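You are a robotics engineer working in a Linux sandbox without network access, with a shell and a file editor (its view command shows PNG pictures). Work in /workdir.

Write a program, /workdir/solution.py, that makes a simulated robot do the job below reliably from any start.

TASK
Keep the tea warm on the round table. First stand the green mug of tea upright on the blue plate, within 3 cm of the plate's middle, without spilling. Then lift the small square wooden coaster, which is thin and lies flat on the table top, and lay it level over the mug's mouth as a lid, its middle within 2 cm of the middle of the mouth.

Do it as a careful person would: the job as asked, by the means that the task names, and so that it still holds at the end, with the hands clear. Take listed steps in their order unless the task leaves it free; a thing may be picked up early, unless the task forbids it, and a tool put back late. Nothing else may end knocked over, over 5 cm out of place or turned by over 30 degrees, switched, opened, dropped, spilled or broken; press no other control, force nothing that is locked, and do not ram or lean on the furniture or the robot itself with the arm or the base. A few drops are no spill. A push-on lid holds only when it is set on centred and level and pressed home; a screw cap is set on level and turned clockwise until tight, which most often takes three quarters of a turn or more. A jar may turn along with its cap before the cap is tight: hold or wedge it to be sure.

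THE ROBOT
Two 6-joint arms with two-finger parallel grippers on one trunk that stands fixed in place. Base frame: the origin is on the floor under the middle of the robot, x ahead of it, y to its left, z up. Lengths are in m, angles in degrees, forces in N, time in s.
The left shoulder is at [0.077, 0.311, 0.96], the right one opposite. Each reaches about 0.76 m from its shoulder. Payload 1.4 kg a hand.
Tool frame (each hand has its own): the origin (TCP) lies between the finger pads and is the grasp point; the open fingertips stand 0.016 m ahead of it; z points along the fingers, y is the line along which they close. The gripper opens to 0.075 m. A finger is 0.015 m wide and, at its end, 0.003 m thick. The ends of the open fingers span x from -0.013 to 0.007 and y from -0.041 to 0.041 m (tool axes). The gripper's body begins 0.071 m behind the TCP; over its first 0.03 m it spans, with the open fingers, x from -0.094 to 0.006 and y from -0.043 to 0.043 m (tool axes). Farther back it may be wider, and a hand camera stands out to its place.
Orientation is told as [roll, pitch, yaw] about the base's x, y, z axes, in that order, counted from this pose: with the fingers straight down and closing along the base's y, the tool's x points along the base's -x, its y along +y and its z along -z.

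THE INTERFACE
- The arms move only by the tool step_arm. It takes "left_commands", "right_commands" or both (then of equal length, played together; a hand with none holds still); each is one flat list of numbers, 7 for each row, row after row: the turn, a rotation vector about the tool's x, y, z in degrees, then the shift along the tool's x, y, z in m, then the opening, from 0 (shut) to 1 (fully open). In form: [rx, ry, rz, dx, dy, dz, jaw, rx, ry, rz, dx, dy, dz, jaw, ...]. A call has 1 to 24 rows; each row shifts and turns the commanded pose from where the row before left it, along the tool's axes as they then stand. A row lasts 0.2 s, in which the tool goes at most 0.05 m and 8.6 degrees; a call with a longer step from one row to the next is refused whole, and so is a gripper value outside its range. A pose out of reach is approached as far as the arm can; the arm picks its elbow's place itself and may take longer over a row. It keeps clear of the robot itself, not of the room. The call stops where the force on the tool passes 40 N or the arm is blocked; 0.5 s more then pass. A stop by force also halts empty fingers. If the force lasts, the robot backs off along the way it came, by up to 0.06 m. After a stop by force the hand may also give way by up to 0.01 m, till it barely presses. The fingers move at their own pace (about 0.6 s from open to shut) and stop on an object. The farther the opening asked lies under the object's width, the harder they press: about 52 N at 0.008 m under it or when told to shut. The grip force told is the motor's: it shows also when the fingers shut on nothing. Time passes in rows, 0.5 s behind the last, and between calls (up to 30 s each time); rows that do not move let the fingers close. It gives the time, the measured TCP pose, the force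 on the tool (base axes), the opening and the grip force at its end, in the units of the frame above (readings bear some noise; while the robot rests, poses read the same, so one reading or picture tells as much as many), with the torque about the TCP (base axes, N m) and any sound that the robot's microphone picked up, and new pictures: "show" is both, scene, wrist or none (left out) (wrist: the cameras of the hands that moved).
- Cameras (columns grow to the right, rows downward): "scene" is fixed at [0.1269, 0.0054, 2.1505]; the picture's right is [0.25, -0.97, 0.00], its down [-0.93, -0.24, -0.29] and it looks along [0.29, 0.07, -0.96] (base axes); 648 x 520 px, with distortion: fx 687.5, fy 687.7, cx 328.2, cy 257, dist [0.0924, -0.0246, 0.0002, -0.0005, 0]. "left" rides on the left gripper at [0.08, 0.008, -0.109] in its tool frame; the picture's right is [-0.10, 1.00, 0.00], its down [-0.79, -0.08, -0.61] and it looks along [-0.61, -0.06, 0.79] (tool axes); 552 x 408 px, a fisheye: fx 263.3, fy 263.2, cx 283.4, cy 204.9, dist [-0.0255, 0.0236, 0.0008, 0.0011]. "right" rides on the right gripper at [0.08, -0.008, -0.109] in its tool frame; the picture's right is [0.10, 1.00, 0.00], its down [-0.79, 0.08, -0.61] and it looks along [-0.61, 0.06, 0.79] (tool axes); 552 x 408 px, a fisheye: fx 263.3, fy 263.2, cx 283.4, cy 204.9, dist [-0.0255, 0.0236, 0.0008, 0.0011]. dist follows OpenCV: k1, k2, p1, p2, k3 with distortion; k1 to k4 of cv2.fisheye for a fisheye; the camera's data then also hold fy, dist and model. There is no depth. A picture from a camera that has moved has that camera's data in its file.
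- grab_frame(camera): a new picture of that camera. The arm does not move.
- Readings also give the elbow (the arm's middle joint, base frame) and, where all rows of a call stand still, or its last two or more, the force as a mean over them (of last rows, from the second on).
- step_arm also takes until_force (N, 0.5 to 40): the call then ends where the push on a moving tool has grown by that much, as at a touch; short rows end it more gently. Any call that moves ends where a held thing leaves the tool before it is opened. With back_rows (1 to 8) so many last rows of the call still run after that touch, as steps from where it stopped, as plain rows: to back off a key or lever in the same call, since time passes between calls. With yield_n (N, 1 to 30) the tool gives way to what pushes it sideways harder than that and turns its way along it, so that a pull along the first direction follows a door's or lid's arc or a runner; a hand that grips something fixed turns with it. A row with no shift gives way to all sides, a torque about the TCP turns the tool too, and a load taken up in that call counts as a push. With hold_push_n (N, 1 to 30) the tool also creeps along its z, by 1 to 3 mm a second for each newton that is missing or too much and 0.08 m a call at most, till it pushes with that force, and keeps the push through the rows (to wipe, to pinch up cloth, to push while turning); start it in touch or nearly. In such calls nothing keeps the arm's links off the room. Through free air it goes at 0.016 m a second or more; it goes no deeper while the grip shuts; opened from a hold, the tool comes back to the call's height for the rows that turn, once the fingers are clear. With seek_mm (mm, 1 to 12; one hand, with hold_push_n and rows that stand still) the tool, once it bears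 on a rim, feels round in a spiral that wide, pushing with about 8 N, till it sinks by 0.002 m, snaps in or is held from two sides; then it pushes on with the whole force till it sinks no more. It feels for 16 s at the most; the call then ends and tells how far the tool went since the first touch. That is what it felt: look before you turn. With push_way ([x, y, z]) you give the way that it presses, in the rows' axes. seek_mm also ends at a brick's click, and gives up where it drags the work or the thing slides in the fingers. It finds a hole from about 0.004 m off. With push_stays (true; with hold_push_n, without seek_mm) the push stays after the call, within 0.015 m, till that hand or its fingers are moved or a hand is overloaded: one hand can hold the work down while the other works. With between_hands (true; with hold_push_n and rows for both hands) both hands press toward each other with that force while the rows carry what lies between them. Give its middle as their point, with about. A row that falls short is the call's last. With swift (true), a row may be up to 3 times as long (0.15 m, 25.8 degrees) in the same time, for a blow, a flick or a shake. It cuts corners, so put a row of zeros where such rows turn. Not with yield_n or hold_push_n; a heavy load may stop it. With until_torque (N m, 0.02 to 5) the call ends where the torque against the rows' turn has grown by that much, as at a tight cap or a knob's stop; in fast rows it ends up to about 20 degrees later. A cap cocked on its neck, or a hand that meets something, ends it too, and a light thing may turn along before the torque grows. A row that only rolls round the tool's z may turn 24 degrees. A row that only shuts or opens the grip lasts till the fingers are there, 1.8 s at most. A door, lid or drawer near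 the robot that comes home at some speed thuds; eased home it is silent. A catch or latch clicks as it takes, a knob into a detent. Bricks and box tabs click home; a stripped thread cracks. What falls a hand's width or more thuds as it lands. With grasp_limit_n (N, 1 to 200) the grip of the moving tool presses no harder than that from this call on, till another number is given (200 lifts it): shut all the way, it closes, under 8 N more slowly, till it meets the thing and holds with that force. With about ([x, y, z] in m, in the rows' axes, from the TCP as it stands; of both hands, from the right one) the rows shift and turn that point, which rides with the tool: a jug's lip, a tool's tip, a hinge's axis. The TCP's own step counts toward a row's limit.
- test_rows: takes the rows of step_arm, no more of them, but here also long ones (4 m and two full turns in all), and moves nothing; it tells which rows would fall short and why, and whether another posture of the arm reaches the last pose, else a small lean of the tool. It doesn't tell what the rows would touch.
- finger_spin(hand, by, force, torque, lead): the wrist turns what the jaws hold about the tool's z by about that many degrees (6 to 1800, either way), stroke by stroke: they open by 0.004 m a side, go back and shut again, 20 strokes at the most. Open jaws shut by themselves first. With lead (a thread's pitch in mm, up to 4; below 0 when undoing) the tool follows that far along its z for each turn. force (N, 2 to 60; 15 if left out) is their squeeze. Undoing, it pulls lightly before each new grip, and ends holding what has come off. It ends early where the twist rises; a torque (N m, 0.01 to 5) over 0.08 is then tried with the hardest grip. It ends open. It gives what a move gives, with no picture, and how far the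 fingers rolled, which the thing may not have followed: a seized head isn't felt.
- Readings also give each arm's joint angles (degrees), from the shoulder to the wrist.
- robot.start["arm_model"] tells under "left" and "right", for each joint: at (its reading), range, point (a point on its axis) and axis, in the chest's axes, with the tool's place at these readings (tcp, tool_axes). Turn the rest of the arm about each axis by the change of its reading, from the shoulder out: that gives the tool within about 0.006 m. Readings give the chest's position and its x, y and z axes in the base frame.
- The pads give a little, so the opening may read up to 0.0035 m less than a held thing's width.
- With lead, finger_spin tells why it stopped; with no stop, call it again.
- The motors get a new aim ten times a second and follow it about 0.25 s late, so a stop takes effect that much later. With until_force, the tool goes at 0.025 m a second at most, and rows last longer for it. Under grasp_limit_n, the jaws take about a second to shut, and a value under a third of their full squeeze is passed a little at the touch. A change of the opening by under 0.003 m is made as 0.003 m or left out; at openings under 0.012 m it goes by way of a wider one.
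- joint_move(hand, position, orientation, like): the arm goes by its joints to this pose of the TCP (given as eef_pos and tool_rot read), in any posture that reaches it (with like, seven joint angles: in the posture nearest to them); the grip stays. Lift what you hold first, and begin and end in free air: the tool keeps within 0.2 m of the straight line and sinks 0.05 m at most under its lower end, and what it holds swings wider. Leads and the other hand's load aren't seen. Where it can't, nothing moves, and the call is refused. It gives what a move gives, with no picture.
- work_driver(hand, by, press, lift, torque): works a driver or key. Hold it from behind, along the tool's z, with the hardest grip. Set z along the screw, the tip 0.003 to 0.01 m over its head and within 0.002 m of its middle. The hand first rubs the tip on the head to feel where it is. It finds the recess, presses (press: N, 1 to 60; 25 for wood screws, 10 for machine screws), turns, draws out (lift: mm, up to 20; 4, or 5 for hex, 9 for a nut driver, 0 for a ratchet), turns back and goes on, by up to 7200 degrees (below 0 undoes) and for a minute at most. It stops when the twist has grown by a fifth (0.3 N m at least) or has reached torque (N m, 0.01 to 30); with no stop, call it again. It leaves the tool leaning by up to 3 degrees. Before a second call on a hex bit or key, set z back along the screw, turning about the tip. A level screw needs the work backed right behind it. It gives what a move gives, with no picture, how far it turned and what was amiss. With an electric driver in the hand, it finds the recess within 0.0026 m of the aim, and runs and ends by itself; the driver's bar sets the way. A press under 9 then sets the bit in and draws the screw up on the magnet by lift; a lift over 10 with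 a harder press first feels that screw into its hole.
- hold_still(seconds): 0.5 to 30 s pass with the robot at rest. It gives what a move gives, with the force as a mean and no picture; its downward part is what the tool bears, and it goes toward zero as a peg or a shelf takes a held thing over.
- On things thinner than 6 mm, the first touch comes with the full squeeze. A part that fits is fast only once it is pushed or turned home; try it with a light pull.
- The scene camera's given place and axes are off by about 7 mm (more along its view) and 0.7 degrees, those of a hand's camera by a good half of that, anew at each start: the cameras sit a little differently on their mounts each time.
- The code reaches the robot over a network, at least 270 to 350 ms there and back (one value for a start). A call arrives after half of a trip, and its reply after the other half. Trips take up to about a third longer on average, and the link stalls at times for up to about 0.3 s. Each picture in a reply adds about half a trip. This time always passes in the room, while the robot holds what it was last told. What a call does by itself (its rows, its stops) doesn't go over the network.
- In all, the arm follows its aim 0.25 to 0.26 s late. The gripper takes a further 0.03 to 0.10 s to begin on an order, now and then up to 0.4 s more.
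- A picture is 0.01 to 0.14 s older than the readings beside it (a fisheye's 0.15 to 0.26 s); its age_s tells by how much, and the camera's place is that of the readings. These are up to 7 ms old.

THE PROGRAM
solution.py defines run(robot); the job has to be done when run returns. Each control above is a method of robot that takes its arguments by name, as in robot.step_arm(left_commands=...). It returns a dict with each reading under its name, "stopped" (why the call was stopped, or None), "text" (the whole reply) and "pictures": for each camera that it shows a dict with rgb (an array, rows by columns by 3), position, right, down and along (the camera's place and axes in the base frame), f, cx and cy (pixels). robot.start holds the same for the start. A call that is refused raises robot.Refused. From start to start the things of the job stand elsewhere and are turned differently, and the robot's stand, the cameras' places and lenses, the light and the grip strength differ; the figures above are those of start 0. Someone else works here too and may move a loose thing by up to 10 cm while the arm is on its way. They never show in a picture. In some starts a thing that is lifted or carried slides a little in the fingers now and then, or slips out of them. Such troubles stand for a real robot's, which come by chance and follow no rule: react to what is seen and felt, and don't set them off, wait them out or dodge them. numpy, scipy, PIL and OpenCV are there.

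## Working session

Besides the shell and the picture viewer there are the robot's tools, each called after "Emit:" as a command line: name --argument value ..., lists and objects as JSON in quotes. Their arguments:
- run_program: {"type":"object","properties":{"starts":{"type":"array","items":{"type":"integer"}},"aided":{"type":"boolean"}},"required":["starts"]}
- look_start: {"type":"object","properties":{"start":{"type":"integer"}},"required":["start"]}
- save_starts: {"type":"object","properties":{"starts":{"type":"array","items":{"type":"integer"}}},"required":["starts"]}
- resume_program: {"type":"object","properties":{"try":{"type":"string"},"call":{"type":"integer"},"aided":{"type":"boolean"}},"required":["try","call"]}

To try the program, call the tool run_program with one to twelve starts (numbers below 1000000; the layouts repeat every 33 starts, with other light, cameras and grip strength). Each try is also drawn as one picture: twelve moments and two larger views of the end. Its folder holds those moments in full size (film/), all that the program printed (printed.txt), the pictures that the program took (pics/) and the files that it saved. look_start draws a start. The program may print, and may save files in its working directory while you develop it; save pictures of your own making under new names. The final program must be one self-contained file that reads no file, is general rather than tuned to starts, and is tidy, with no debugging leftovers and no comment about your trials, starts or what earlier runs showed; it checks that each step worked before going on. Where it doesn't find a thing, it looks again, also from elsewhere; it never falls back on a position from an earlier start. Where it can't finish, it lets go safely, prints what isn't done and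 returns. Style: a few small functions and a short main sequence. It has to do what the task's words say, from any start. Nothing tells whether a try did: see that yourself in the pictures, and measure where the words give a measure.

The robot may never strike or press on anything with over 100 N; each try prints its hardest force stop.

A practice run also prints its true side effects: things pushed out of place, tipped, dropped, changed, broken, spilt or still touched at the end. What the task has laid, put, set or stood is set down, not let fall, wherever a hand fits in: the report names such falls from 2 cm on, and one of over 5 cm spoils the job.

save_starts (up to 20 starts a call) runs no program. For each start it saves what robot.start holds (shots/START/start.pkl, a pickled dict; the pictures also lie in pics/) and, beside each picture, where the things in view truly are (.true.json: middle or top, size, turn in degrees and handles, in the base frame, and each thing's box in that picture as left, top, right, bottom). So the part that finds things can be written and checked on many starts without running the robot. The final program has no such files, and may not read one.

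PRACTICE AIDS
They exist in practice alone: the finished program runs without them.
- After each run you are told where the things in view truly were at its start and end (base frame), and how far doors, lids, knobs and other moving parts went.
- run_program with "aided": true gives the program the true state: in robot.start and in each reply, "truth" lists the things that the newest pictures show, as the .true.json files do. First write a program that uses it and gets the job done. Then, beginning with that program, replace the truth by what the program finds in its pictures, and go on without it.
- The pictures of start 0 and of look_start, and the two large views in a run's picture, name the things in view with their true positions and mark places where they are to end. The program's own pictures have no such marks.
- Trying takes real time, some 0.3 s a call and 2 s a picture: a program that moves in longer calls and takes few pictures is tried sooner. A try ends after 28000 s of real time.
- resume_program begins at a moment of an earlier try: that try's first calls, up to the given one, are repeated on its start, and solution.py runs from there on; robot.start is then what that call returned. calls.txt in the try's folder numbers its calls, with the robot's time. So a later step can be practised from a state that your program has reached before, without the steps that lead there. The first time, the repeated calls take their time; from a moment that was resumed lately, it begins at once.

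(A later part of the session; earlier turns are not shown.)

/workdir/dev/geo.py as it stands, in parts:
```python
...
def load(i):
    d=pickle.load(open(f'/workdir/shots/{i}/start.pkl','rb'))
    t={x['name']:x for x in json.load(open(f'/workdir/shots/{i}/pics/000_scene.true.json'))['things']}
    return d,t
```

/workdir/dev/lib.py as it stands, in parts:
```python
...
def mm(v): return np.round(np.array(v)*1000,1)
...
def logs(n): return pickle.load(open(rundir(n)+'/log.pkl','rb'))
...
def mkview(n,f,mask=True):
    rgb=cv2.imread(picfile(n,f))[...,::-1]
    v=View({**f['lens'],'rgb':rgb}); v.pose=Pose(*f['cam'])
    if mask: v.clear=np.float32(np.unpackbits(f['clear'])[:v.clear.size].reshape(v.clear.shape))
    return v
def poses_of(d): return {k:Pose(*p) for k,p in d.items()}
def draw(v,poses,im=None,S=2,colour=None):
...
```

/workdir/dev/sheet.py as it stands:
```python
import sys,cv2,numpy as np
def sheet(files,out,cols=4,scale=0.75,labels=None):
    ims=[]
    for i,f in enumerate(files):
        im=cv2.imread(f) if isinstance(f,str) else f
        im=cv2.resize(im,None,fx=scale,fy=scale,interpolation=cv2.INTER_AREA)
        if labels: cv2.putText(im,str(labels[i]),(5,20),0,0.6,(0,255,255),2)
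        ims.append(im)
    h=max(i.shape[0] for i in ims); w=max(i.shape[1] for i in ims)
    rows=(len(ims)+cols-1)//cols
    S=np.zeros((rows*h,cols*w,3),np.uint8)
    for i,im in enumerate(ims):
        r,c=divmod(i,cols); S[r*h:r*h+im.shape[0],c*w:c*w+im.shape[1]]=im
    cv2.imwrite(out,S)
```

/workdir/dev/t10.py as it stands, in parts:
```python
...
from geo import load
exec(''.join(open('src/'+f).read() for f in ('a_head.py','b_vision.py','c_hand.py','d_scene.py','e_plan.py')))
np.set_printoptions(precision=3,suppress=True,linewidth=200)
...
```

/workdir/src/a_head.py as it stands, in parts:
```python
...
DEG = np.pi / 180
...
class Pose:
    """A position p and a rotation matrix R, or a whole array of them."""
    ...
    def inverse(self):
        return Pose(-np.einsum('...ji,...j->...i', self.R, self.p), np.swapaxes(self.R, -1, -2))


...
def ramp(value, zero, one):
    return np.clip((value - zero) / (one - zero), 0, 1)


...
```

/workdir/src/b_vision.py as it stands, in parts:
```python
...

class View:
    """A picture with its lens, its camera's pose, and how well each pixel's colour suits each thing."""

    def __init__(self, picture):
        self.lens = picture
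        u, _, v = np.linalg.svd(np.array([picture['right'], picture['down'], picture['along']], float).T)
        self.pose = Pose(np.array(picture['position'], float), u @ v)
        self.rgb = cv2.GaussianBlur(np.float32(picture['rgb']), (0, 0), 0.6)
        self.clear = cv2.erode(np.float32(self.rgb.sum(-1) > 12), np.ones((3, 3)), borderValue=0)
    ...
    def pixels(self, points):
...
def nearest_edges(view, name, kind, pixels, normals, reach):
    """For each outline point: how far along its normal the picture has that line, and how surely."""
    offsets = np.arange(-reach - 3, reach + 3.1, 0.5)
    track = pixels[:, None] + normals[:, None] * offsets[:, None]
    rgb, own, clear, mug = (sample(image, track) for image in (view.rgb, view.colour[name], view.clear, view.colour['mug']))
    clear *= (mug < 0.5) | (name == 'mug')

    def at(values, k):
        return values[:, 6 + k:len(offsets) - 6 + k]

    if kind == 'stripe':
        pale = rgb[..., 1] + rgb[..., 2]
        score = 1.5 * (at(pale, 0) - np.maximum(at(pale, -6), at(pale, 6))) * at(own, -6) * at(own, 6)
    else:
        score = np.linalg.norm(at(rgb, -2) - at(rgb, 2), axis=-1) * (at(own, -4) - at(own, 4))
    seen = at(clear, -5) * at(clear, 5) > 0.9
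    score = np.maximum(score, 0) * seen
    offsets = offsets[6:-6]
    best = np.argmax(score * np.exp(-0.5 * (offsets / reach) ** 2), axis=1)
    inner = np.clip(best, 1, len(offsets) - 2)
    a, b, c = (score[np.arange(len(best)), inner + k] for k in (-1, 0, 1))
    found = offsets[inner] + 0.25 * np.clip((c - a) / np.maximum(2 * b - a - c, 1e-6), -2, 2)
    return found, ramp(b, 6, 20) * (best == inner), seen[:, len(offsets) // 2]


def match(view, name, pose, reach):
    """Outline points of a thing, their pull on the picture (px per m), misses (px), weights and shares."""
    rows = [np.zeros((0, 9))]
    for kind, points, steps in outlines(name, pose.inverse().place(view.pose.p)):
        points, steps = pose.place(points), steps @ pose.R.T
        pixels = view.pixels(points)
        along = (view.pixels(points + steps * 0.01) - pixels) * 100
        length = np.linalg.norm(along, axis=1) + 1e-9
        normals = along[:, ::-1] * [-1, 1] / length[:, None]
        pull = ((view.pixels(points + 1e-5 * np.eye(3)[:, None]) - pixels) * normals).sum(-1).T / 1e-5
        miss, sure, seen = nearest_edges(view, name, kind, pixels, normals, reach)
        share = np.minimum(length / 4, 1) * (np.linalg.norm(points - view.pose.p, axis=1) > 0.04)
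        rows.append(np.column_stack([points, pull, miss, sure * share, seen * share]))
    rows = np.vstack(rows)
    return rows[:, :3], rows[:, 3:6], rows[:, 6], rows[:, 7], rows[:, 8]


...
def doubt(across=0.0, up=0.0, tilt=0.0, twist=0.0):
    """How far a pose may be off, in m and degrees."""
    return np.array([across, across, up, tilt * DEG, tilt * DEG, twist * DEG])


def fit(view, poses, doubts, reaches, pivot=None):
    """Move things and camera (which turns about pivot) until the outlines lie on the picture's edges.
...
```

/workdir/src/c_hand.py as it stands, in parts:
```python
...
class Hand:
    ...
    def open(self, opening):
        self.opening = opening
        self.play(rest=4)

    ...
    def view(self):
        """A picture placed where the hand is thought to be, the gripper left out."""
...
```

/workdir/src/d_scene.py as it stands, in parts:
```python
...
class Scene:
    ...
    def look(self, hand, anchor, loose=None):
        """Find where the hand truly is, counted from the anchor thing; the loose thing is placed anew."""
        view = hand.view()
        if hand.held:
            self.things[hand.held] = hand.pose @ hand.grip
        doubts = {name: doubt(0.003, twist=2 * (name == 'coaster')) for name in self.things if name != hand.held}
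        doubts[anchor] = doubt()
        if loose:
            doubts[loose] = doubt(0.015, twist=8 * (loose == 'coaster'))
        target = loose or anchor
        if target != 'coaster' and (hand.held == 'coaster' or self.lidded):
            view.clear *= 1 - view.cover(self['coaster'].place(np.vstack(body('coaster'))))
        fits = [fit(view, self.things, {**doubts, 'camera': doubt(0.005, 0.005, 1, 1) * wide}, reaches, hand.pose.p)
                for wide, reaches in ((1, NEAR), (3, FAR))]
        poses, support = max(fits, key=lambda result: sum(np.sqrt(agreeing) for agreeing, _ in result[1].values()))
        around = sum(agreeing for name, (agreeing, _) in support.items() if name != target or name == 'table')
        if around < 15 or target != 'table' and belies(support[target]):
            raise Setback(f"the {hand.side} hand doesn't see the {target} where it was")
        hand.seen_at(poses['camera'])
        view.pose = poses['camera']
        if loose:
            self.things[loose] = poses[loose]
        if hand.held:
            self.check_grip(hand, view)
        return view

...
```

View /workdir/dev/a.png

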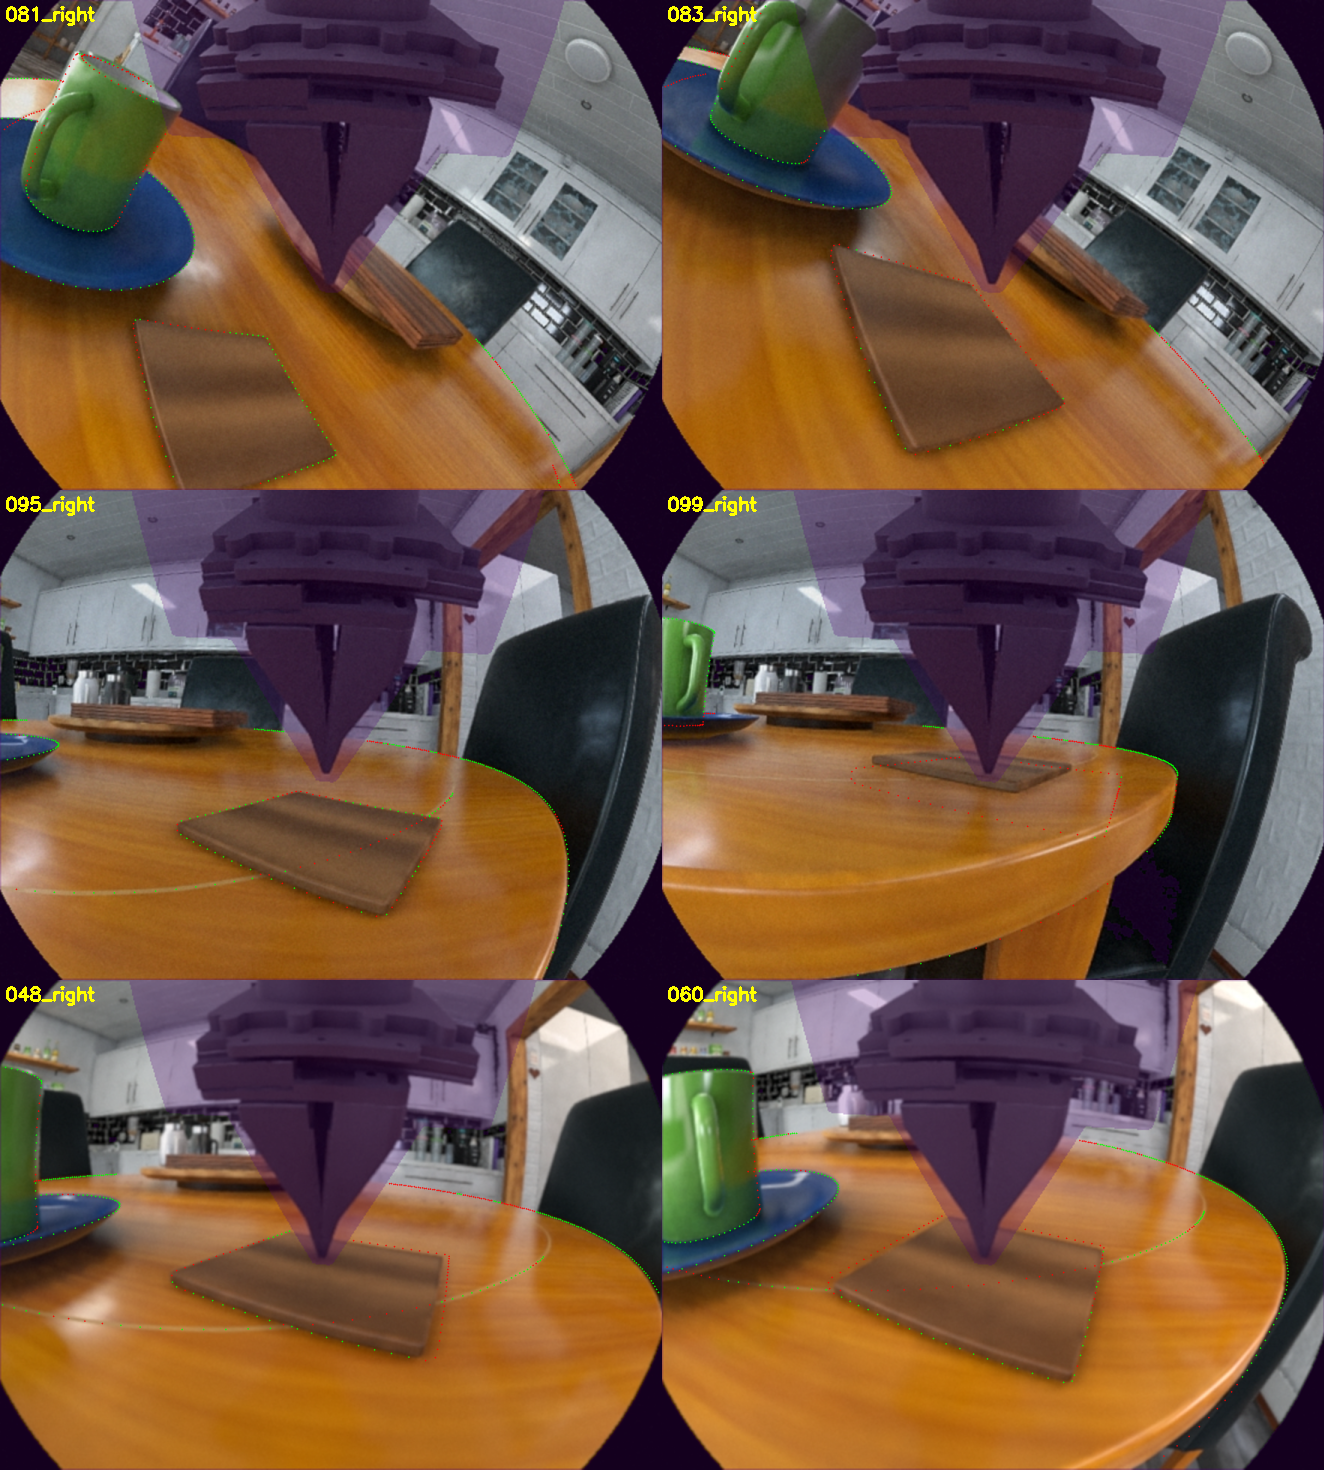

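```bash
cd /workdir; python3 - <<'E'
def sub(f, a, b, n=1):
    s=open('src/'+f).read(); assert s.count(a)>=1, (f,a); assert n!=1 or s.count(a)==1, (f,a,s.count(a)); open('src/'+f,'w').write(s.replace(a,b))
sub('b_vision.py', """        pull = ((view.pixels(points + 1e-5 * np.eye(3)[:, None]) - pixels) * normals).sum(-1).T / 1e-5
        miss, sure, seen = nearest_edges(view, name, kind, pixels, normals, reach)
""", """        pull = ((view.pixels(points + 1e-5 * np.eye(3)[:, None]) - pixels) * normals).sum(-1).T / 1e-5
        unit = np.hypot(1, SHAPE_DOUBT * (name != 'fingers') * np.linalg.norm(pull, axis=1, keepdims=True))
        miss, sure, seen = nearest_edges(view, name, kind, pixels, normals * unit, reach)
""")
sub('b_vision.py', "np.column_stack([points, pull, miss,", "np.column_stack([points, pull / unit, miss,")
sub('b_vision.py', '''"""Outline points of a thing, their pull on the picture (px per m), misses (px), weights and shares."""''',
 '''"""Outline points of a thing, their pull on the picture (per m), misses, weights and shares in view.

    Pull and miss are in pixels, or in a coarser unit for what is so near that its shape is the greater doubt.
    """''')
sub('b_vision.py', "class View:", "SHAPE_DOUBT = 0.0006\n\n\nclass View:")
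E
cat > dev/t19.py <<'E'
import sys; sys.path.insert(0,'/workdir/dev')
from lib import *
import lib
runs=sys.argv[2:]; sds=[float(x) for x in sys.argv[1].split(',')]
rows=[]
for n in runs:
    L=logs(n)
    for i,f in enumerate(L):
        if 'reading' not in f: continue
        g=L[i+1]; v=mkview(n,f); ctx=f['ctx']; tgt=[k for k,d in f['doubts'].items() if k!='camera' and d[0]>0.01] or [ctx['anchor']]; tgt=tgt[0]
        res=[]
        for sd in sds:
            lib.SHAPE_DOUBT=sd
            fits=[]
            for h in (f,g):
                d=dict(h['doubts'])
                if sd and ctx['anchor']=='coaster': d['coaster']=doubt(twist=2)
                fits.append(fit(v,poses_of(h['poses']),d,h['reaches'],h['pivot']))
            p,s=max(fits,key=lambda r:sum(np.sqrt(a) for a,_ in r[1].values()))
            tool=p['camera']@Pose(*ctx['mount']).inverse()
            res.append((tool.p,s[tgt][0]/max(s[tgt][1],1),s[tgt][1],p[tgt].p))
        rows.append((n,f['lens']['file'],tgt,ctx['held'],res))
        if min(r[1] for r in res)<0.5 and res[0][2]>12 and tgt!='table' or max(np.linalg.norm(r[0]-res[0][0]) for r in res)>0.003:
            print(n,f['lens']['file'],tgt,ctx['held'],' | '.join('%.2f %s'%(r[1],mm(r[0]-res[0][0])) for r in res))
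for tgt in ('mug','plate','coaster'):
    sh=np.array([[r[1] for r in res] for _,_,t,_,res in rows if t==tgt and res[0][2]>12])
    print(tgt,len(sh),'p5',np.round(np.percentile(sh,5,axis=0),2).tolist(),'med',np.round(np.median(sh,0),2).tolist())
E
python3 dev/t19.py 0,0.0006,0.001 17_11 17_17 17_18 17_29 17_9 17_7 17_24 2>&1 | cut -c1-160
```

```text
17_11 048_right coaster None 0.33 [0. 0. 0.] | 0.42 [-0.1 -0.2  0.2] | 0.49 [-0.4 -0.4  0.4]
17_11 060_right coaster None 0.39 [0. 0. 0.] | 0.74 [-1.1 -3.4  2.1] | 0.85 [-1.4 -2.9  1.8]
17_11 097_right table coaster 0.53 [0. 0. 0.] | 0.54 [ 0.   0.6 -0.3] | 0.53 [ 0.5  2.8 -1.6]
17_11 117_right mug None 0.98 [0. 0. 0.] | 0.99 [-5.1  4.   1. ] | 0.99 [-5.1  4.3  1. ]
17_17 050_right coaster None 0.40 [0. 0. 0.] | 0.58 [-0.1 -0.2  0. ] | 0.61 [-0.3  0.7 -0.2]
17_17 074_right coaster None 0.99 [0. 0. 0.] | 0.99 [ 1.3  0.1 -0.7] | 0.99 [ 4.5  1.2 -2.5]
17_17 082_right table coaster 0.76 [0. 0. 0.] | 0.79 [-0.3  0.3  0. ] | 0.76 [-1.2  7.3 -1.5]
17_17 108_right mug None 1.00 [0. 0. 0.] | 1.00 [-0.  0.  0.] | 0.97 [-2.   3.6  0.1]
17_18 055_right coaster None 0.01 [0. 0. 0.] | 0.02 [-0.3  0.3 -0.1] | 0.02 [-0.3  1.  -0.4]
17_18 068_right coaster None 0.80 [0. 0. 0.] | 0.96 [-2.3  2.9  0. ] | 0.99 [-0.8  1.   0.1]
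17_29 075_right coaster None 0.01 [0. 0. 0.] | 0.01 [ 0.1  0.1 -0. ] | 0.01 [ 0.5 -0.4 -0. ]
17_29 083_right coaster None 0.23 [0. 0. 0.] | 0.43 [0.3 0.2 0. ] | 0.54 [-0.8  1.4 -0.5]
17_29 092_right coaster None 0.20 [0. 0. 0.] | 0.41 [0.4 0.2 0.1] | 0.51 [-0.9  1.  -0.3]
17_29 100_right coaster None 0.23 [0. 0. 0.] | 0.46 [0.1 0.1 0.1] | 0.57 [-0.8  1.1 -0.4]
17_29 109_right coaster None 0.19 [0. 0. 0.] | 0.42 [0.1 0.3 0.1] | 0.56 [-0.8  1.4 -0.5]
17_29 117_right coaster None 0.21 [0. 0. 0.] | 0.42 [0.2 0.2 0.1] | 0.52 [-1.   1.6 -0.5]
17_29 126_right coaster None 0.21 [0. 0. 0.] | 0.44 [0.1 0.2 0.1] | 0.56 [-0.8  1.4 -0.4]
17_29 134_right coaster None 0.19 [0. 0. 0.] | 0.41 [0.2 0.2 0.1] | 0.54 [-0.8  1.4 -0.4]
17_29 143_right coaster None 0.24 [0. 0. 0.] | 0.46 [0.1 0.  0.1] | 0.55 [-0.9  1.4 -0.4]
17_29 151_right coaster None 0.23 [0. 0. 0.] | 0.45 [0.3 0.2 0.1] | 0.53 [-0.8  1.1 -0.3]
17_29 160_right coaster None 0.24 [0. 0. 0.] | 0.45 [ 0.3  0.6 -0. ] | 0.55 [-0.8  1.1 -0.4]
17_29 168_right coaster None 0.19 [0. 0. 0.] | 0.40 [0.5 0.5 0.1] | 0.50 [ 1.4  1.2 -0. ]
17_29 177_right coaster None 0.22 [0. 0. 0.] | 0.45 [0.4 0.3 0. ] | 0.56 [-1.   1.2 -0.4]
17_29 185_right coaster None 0.21 [0. 0. 0.] | 0.46 [0.5 0.6 0. ] | 0.54 [-0.9  1.4 -0.5]
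17_9 022_left table mug 0.83 [0. 0. 0.] | 0.84 [2.1 4.2 0.6] | 0.88 [-0.5 -0.1  0.1]
17_9 046_right mug None 0.73 [0. 0. 0.] | 0.76 [-0.2 -0.2 -0.2] | 0.40 [ 0.1 -0.   3.1]
17_9 077_right coaster None 0.82 [0. 0. 0.] | 0.91 [ 0.1 -0.1  0. ] | 0.96 [-1.6  3.5 -0.2]
17_9 101_right table coaster 0.63 [0. 0. 0.] | 0.63 [-0.6  0.7  0.1] | 0.60 [-0.7  3.5 -0.8]
17_9 124_right mug None 1.03 [0. 0. 0.] | 1.03 [-2.5  3.4  0.5] | 1.03 [-2.6  3.4  0.5]
17_7 046_right coaster None 0.94 [0. 0. 0.] | 0.99 [-0.8  1.6 -0. ] | 1.00 [-1.   2.9 -0.2]
17_24 052_right coaster None 0.76 [0. 0. 0.] | 0.84 [ 1.  -3.3 -0.1] | 0.88 [ 1.  -2.9 -0.2]
mug 69 p5 [0.58, 0.65, 0.68] med [0.75, 0.81, 0.81]
plate 35 p5 [0.83, 0.83, 0.86] med [0.91, 0.92, 0.94]
coaster 88 p5 [0.2, 0.42, 0.52] med [0.75, 0.87, 0.92]
```

```bash
cd /workdir; cat > dev/t20.py <<'E'
import sys; sys.path.insert(0,'/workdir/dev')
from lib import *
ims=[]
for n,c in [a.split(':') for a in sys.argv[1:]]:
    f=[f for f in logs(n) if int(f['lens']['file'][:3])==int(c)][0]; v=mkview(n,f)
    d=dict(f['doubts'])
    if f['ctx']['anchor']=='coaster': d['coaster']=doubt(twist=2)
    p,s=fit(v,poses_of(f['poses']),d,f['reaches'],f['pivot']); print(s)
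    v.pose=p['camera']; pts,pull,miss,w,sh=match(v,'coaster',p['coaster'],5); px=v.pixels(pts)
    print(np.round(miss,1)); print(np.round(w/np.maximum(sh,1e-3),1))
    lo=np.maximum(px.min(0).astype(int)-15,0); hi=px.max(0).astype(int)+15
    im=draw(v,p,S=3)[lo[1]*3:hi[1]*3,lo[0]*3:hi[0]*3]
    col=cv2.resize(np.uint8(v.colour['coaster']*255),None,fx=3,fy=3)[lo[1]*3:hi[1]*3,lo[0]*3:hi[0]*3]
    ims+=[im[::-1,::-1].copy(),cv2.cvtColor(col[::-1,::-1].copy(),cv2.COLOR_GRAY2BGR)]
sheet(ims,'/workdir/dev/a.png',2,1.0)
E
python3 dev/t20.py 17_29:83 17_11:48
```

```text
{'table': (np.float64(24.564786335573753), np.float64(55.43641122760312)), 'plate': (np.float64(45.52161847356197), np.float64(44.52161847356197)), 'mug': (np.float64(30.363085044564578), np.float64(42.143017870507194)), 'coaster': (np.float64(36.43019915747813), np.float64(83.86008635155572))}
[-1.5 -0.2 -1.3 -0.3 -0.8 -0.1 -0.8 -0.1 -0.2 -0.3 -1.   0.  -0.9 -0.4 -0.7 -0.3  3.1 -0.3  5.  -0.4 -4.5 -0.8 -4.5 -0.4 -4.5 -0.6 -2.5 -1.1 -1.2 -0.9 -1.1 -0.9 -1.1 -1.5 -1.  -0.9  5.  -0.9 -0.9 -4.5 -0.5  0.1 -0.9
  1.1 -4.5  0.9 -4.5 -0.2 -4.5  0.9 -1.9  0.7 -0.6 -0.4  1.1 -0.4 -0.1 -0.3  0.8 -0.2  1.2  1.3 -0.8 -0.  -0.9 -0.3 -0.5 -0.3 -0.1  0.1 -0.3 -0.   0.1  0.4 -0.1 -0.4  0.4  0.   0.2  0.3 -0.3 -0.6  0.1  0.1]
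[0.  0.9 0.  0.5 0.  0.3 0.1 0.1 0.  0.2 0.  0.4 0.1 0.7 0.2 0.4 0.  0.1 0.  0.1 0.  0.  0.  0.1 0.  0.  0.  0.  1.  0.  1.  0.  1.  0.  0.3 0.  0.  0.  0.  0.  0.6 1.  0.  0.7 0.  1.  0.  1.  0.  0.9 0.  1.  0.  1.
 0.  0.9 0.3 0.9 0.3 1.  0.5 0.7 1.  1.  1.  0.8 1.  1.  1.  0.7 1.  0.8 1.  0.5 1.  0.5 1.  0.7 1.  0.4 0.4 0.5 0.5 0.6]
{'table': (np.float64(87.11705047882668), np.float64(121.52449682313919)), 'plate': (np.float64(27.493480765464994), np.float64(31.493480765464994)), 'mug': (np.float64(25.87583432898731), np.float64(34.58150019474711)), 'coaster': (np.float64(30.18224836572915), np.float64(71.62474349438389))}
[-0.5 -0.6 -0.6 -2.1 -0.4 -0.5 -2.1 -0.4 -0.6 -2.1 -0.7 -0.6 -2.  -0.6 -0.4  0.5 -0.5 -0.4  0.8 -1.1 -0.3  4.  -1.  -0.4  2.6 -1.  -0.4  1.8 -1.  -0.2  2.3 -1.  -0.4  3.4 -1.1  0.   3.2 -4.5 -4.5  3.5 -4.5 -4.5  3.2
 -4.5 -0.9  2.3 -4.5 -0.4 -1.3 -4.5 -0.8 -1.3 -4.5 -0.6 -2.1 -4.5 -0.3 -2.4 -4.5  0.   0.   1.   0.9  0.5  0.2  0.   0.1 -0.3  0.1  0.   0.6 -0.3 -0.4 -0.2 -0.1 -0.1 -0.4 -0.1 -0.1 -1.3  0.1  0.2 -2.7 -0.4]
[0.5 0.  1.  0.4 0.  1.  0.4 0.  1.  0.2 0.  1.  0.1 0.  1.  0.  0.  1.  0.  0.  0.8 0.  0.  0.1 0.  0.  0.  0.  0.  0.  0.  0.  0.  0.  0.3 0.  0.  0.  0.  0.  0.  0.  0.  0.  0.  0.  0.  0.  0.  0.  0.  0.  0.  0.2
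 0.  0.  0.5 0.  0.  0.  1.  1.  1.  1.  1.  1.  1.  1.  1.  1.  1.  1.  1.  1.  1.  1.  1.  1.  1.  1.  1.  0.3 1.  0.6]
```

View /workdir/dev/a.png

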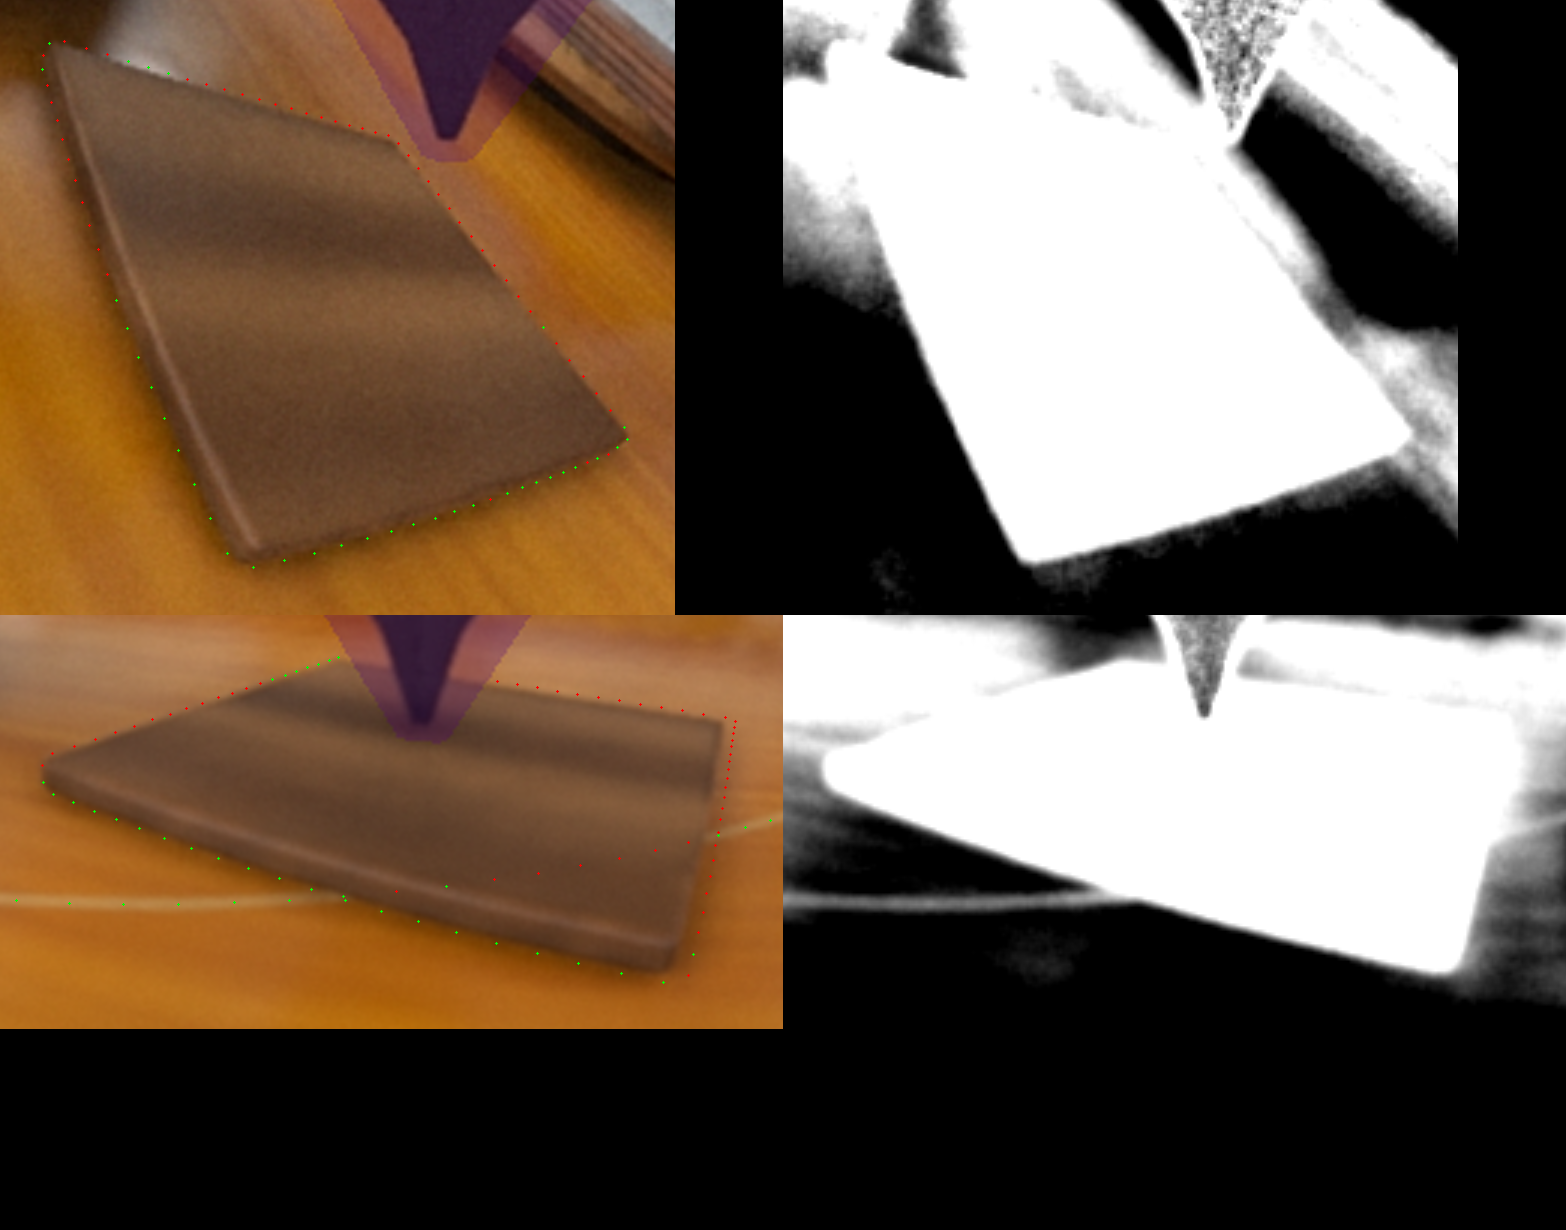

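```bash
cd /workdir; python3 - <<'E'
def sub(f, a, b, n=1):
    s=open('src/'+f).read(); assert s.count(a)>=1, (f,a); assert n!=1 or s.count(a)==1, (f,a,s.count(a)); open('src/'+f,'w').write(s.replace(a,b))
sub('b_vision.py', """    if kind == 'stripe':
""", """    if kind == 'stripe':
""")
sub('b_vision.py', """        score = np.linalg.norm(at(rgb, -2) - at(rgb, 2), axis=-1) * (at(own, -4) - at(own, 4))
""", """        darker = ramp(at(rgb[..., 0], 4) / (at(rgb[..., 0], -4) + 1), 1.1, 1.4) * (name == 'coaster')
        score = np.linalg.norm(at(rgb, -2) - at(rgb, 2), axis=-1) * (at(own, -4) - at(own, 4) * (1 - darker))
""")
sub('d_scene.py', "        doubts[anchor] = doubt()\n", "        doubts[anchor][:2] = 0\n")
E
python3 dev/t19.py 0,0.0006 17_11 17_17 17_18 17_29 17_9 17_7 17_24 17_31 17_28 17_16 2>&1 | cut -c1-160; cat dev/t12.py
```

```text
17_18 055_right coaster None 0.09 [0. 0. 0.] | 0.11 [-0.2  0.2 -0.1]
17_29 075_right coaster None 0.01 [0. 0. 0.] | 0.01 [ 0.1  0.1 -0. ]
17_9 022_left table mug 0.83 [0. 0. 0.] | 0.85 [-2.6 -4.4 -0.6]
17_9 026_left table mug 0.66 [0. 0. 0.] | 0.68 [0.3 4.  0.2]
17_9 124_right mug None 1.03 [0. 0. 0.] | 1.03 [-2.5  3.4  0.5]
17_24 052_right coaster None 0.89 [0. 0. 0.] | 0.95 [ 1.4 -3.2 -0.2]
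17_31 086_right coaster None 0.01 [0. 0. 0.] | 0.01 [-0.1 -0.2  0.3]
17_31 174_right coaster None 0.52 [0. 0. 0.] | 0.54 [-0.9  4.9 -3.2]
17_31 186_right coaster None 0.47 [0. 0. 0.] | 0.55 [-1.4  5.3 -3. ]
17_31 199_right coaster None 0.54 [0. 0. 0.] | 0.54 [-1.1  5.5 -3.4]
17_31 224_right coaster None 0.43 [0. 0. 0.] | 0.68 [-0.2 -1.7  1.3]
17_31 236_right coaster None 0.55 [0. 0. 0.] | 0.55 [-0.2  3.7 -3.6]
17_28 038_right coaster None 0.00 [0. 0. 0.] | 0.00 [-0.1  0.5 -0.1]
17_28 093_left mug None 0.47 [0. 0. 0.] | 0.48 [0.9 2.3 0.8]
17_16 046_right coaster None 0.81 [0. 0. 0.] | 0.93 [ 0.4  3.2 -0.3]
mug 95 p5 [0.55, 0.61] med [0.75, 0.8]
plate 49 p5 [0.81, 0.82] med [0.91, 0.92]
coaster 143 p5 [0.52, 0.54] med [0.81, 0.92]
import sys; sys.path.insert(0,'/workdir/dev')
from lib import *
from geo import load
class R:
    def grab_frame(s,camera): return s.start
out=[]
for i in range(33):
    r=R(); r.start,T=load(i); s=Scene(r); v=s.view(); s.find_table(v)
    ok=[s.find(v,n) for n in ('plate','mug','coaster')]
    out.append((i,round(bearing(s['mug'].R[:,0])/DEG),*([ok] if not all(ok) else [])))
print(out)
```

```bash
cd /workdir; cat > dev/t21.py <<'E'
import sys; sys.path.insert(0,'/workdir/dev')
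from lib import *
ims=[];labs=[]
for n,c in [a.split(':') for a in sys.argv[1:]]:
    fs=[f for f in logs(n) if int(f['lens']['file'][:3])==int(c)][:2]; v=mkview(n,fs[0])
    R=[fit(v,poses_of(f['poses']),f['doubts'],f['reaches'],f['pivot']) for f in fs]
    p,s=max(R,key=lambda r:sum(np.sqrt(a) for a,_ in r[1].values())); print({k:np.round(x) for k,x in s.items()}, mm(p['coaster'].p), mm(Pose(*fs[0]['poses']['coaster']).p))
    ims.append(draw(v,p)[::-1,::-1].copy()); labs.append(c)
sheet(ims,'/workdir/dev/a.png',2,0.75,labs)
E
python3 dev/t21.py 17_31:174 17_31:236 17_31:224 17_31:232; python3 dev/t12.py
```

```text
{'table': array([41., 65.]), 'plate': array([0., 0.]), 'mug': array([21., 35.]), 'coaster': array([31., 57.])} [ 649.8 -361.3  780. ] [ 640.  -356.7  780. ]
{'table': array([40., 65.]), 'plate': array([0., 0.]), 'mug': array([21., 34.]), 'coaster': array([31., 56.])} [ 648.8 -362.7  780. ] [ 639.7 -357.5  780. ]
{'table': array([40., 66.]), 'plate': array([0., 0.]), 'mug': array([22., 33.]), 'coaster': array([44., 64.])} [ 684.6 -345.6  780. ] [ 639.4 -357.7  780. ]
{'table': array([ 81., 114.]), 'plate': array([22., 23.]), 'mug': array([0., 0.]), 'coaster': array([73., 81.])} [ 697.2 -347.3  780. ] [ 697.2 -347.3  780. ]
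[(0, -90), (1, -90), (2, -90), (3, -90), (4, -93), (5, -90), (6, -90), (7, -90), (8, -93), (9, -90), (10, -90), (11, -90), (12, -90), (13, -90), (14, -93), (15, -90), (16, -90), (17, -90), (18, -90), (19, -90), (20, -90), (21, -90), (22, -90), (23, -90), (24, -93), (25, -90), (26, -90), (27, -90), (28, -90), (29, -90), (30, -90), (31, -90), (32, -90)]
```

View /workdir/dev/a.png

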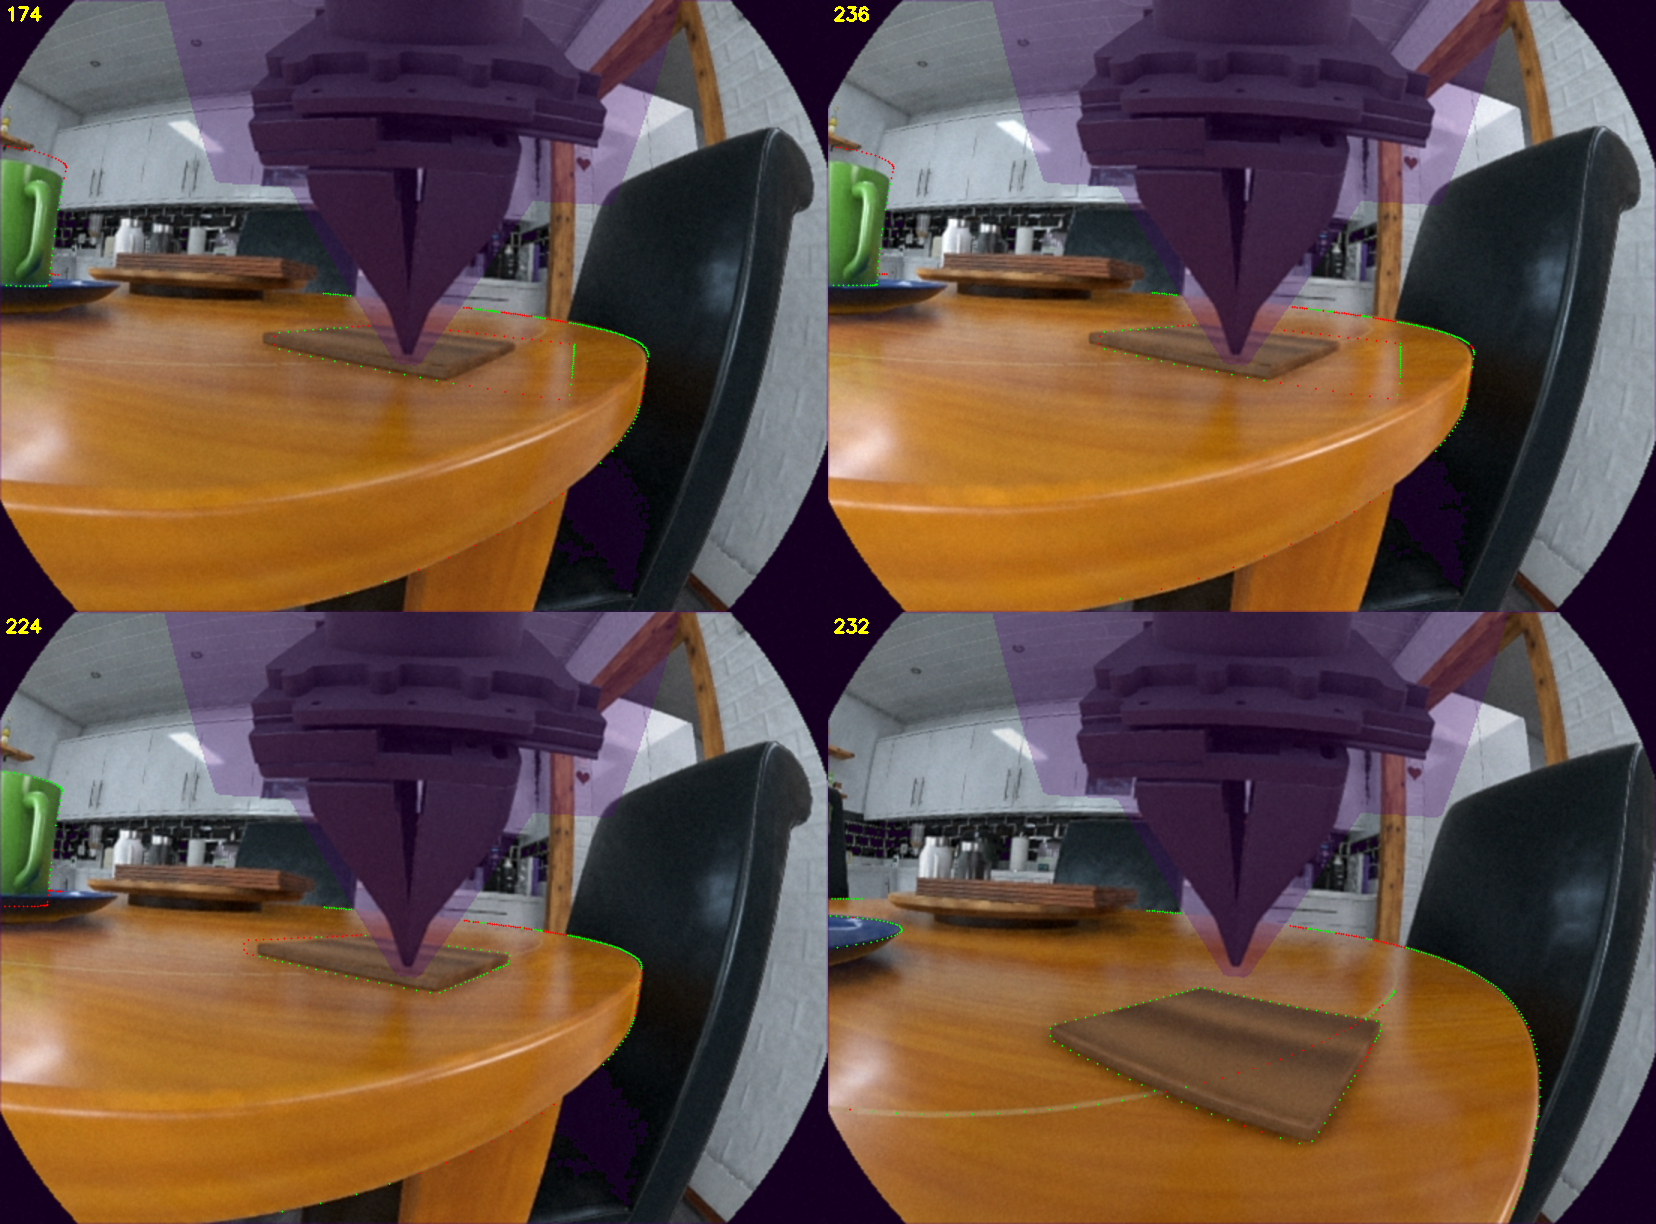

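```bash
cd /workdir; cat > dev/t22.py <<'E'
import sys; sys.path.insert(0,'/workdir/dev')
from lib import *
import matplotlib; matplotlib.use('Agg'); import matplotlib.pyplot as plt
M=[]
for d in sorted(glob.glob('runs/017_*')):
    for m in pickle.load(open(d+'/moves.pkl','rb')):
        if len(m['aims']) and m['who']!='relax': m['run']=d[-2:]; M.append(m)
fig,ax=plt.subplots(2,4,figsize=(17,9))
for row,sel in enumerate(([m for m in M if m['load']>0],[m for m in M if m['load']==0 and not m['held']])):
    for j in range(4):
        dm=np.array([(m['m1']-m['m0'])[j] for m in sel])/DEG; r=np.array([(m['m1']-m['a1']+m['brace'])[j] for m in sel])/DEG
        ax[row,j].scatter(np.arcsinh(dm*3),r,c=[m['m1'][1]/DEG for m in sel],s=9,cmap='jet'); ax[row,j].grid(); ax[row,j].set_title('q%d load=%d brace %.2f'%(j+1,1-row,np.mean([m['brace'][j] for m in sel])/DEG)); ax[row,j].set_ylim(-2.5,2.5)
plt.tight_layout(); plt.savefig('dev/a.png',dpi=85)
E
python3 dev/t22.py
```

```text
Traceback (most recent call last):
  File "/workdir/dev/t22.py", line 3, in <module>
    import matplotlib; matplotlib.use('Agg'); import matplotlib.pyplot as plt
    ^^^^^^^^^^^^^^^^^
ModuleNotFoundError: No module named 'matplotlib'
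```

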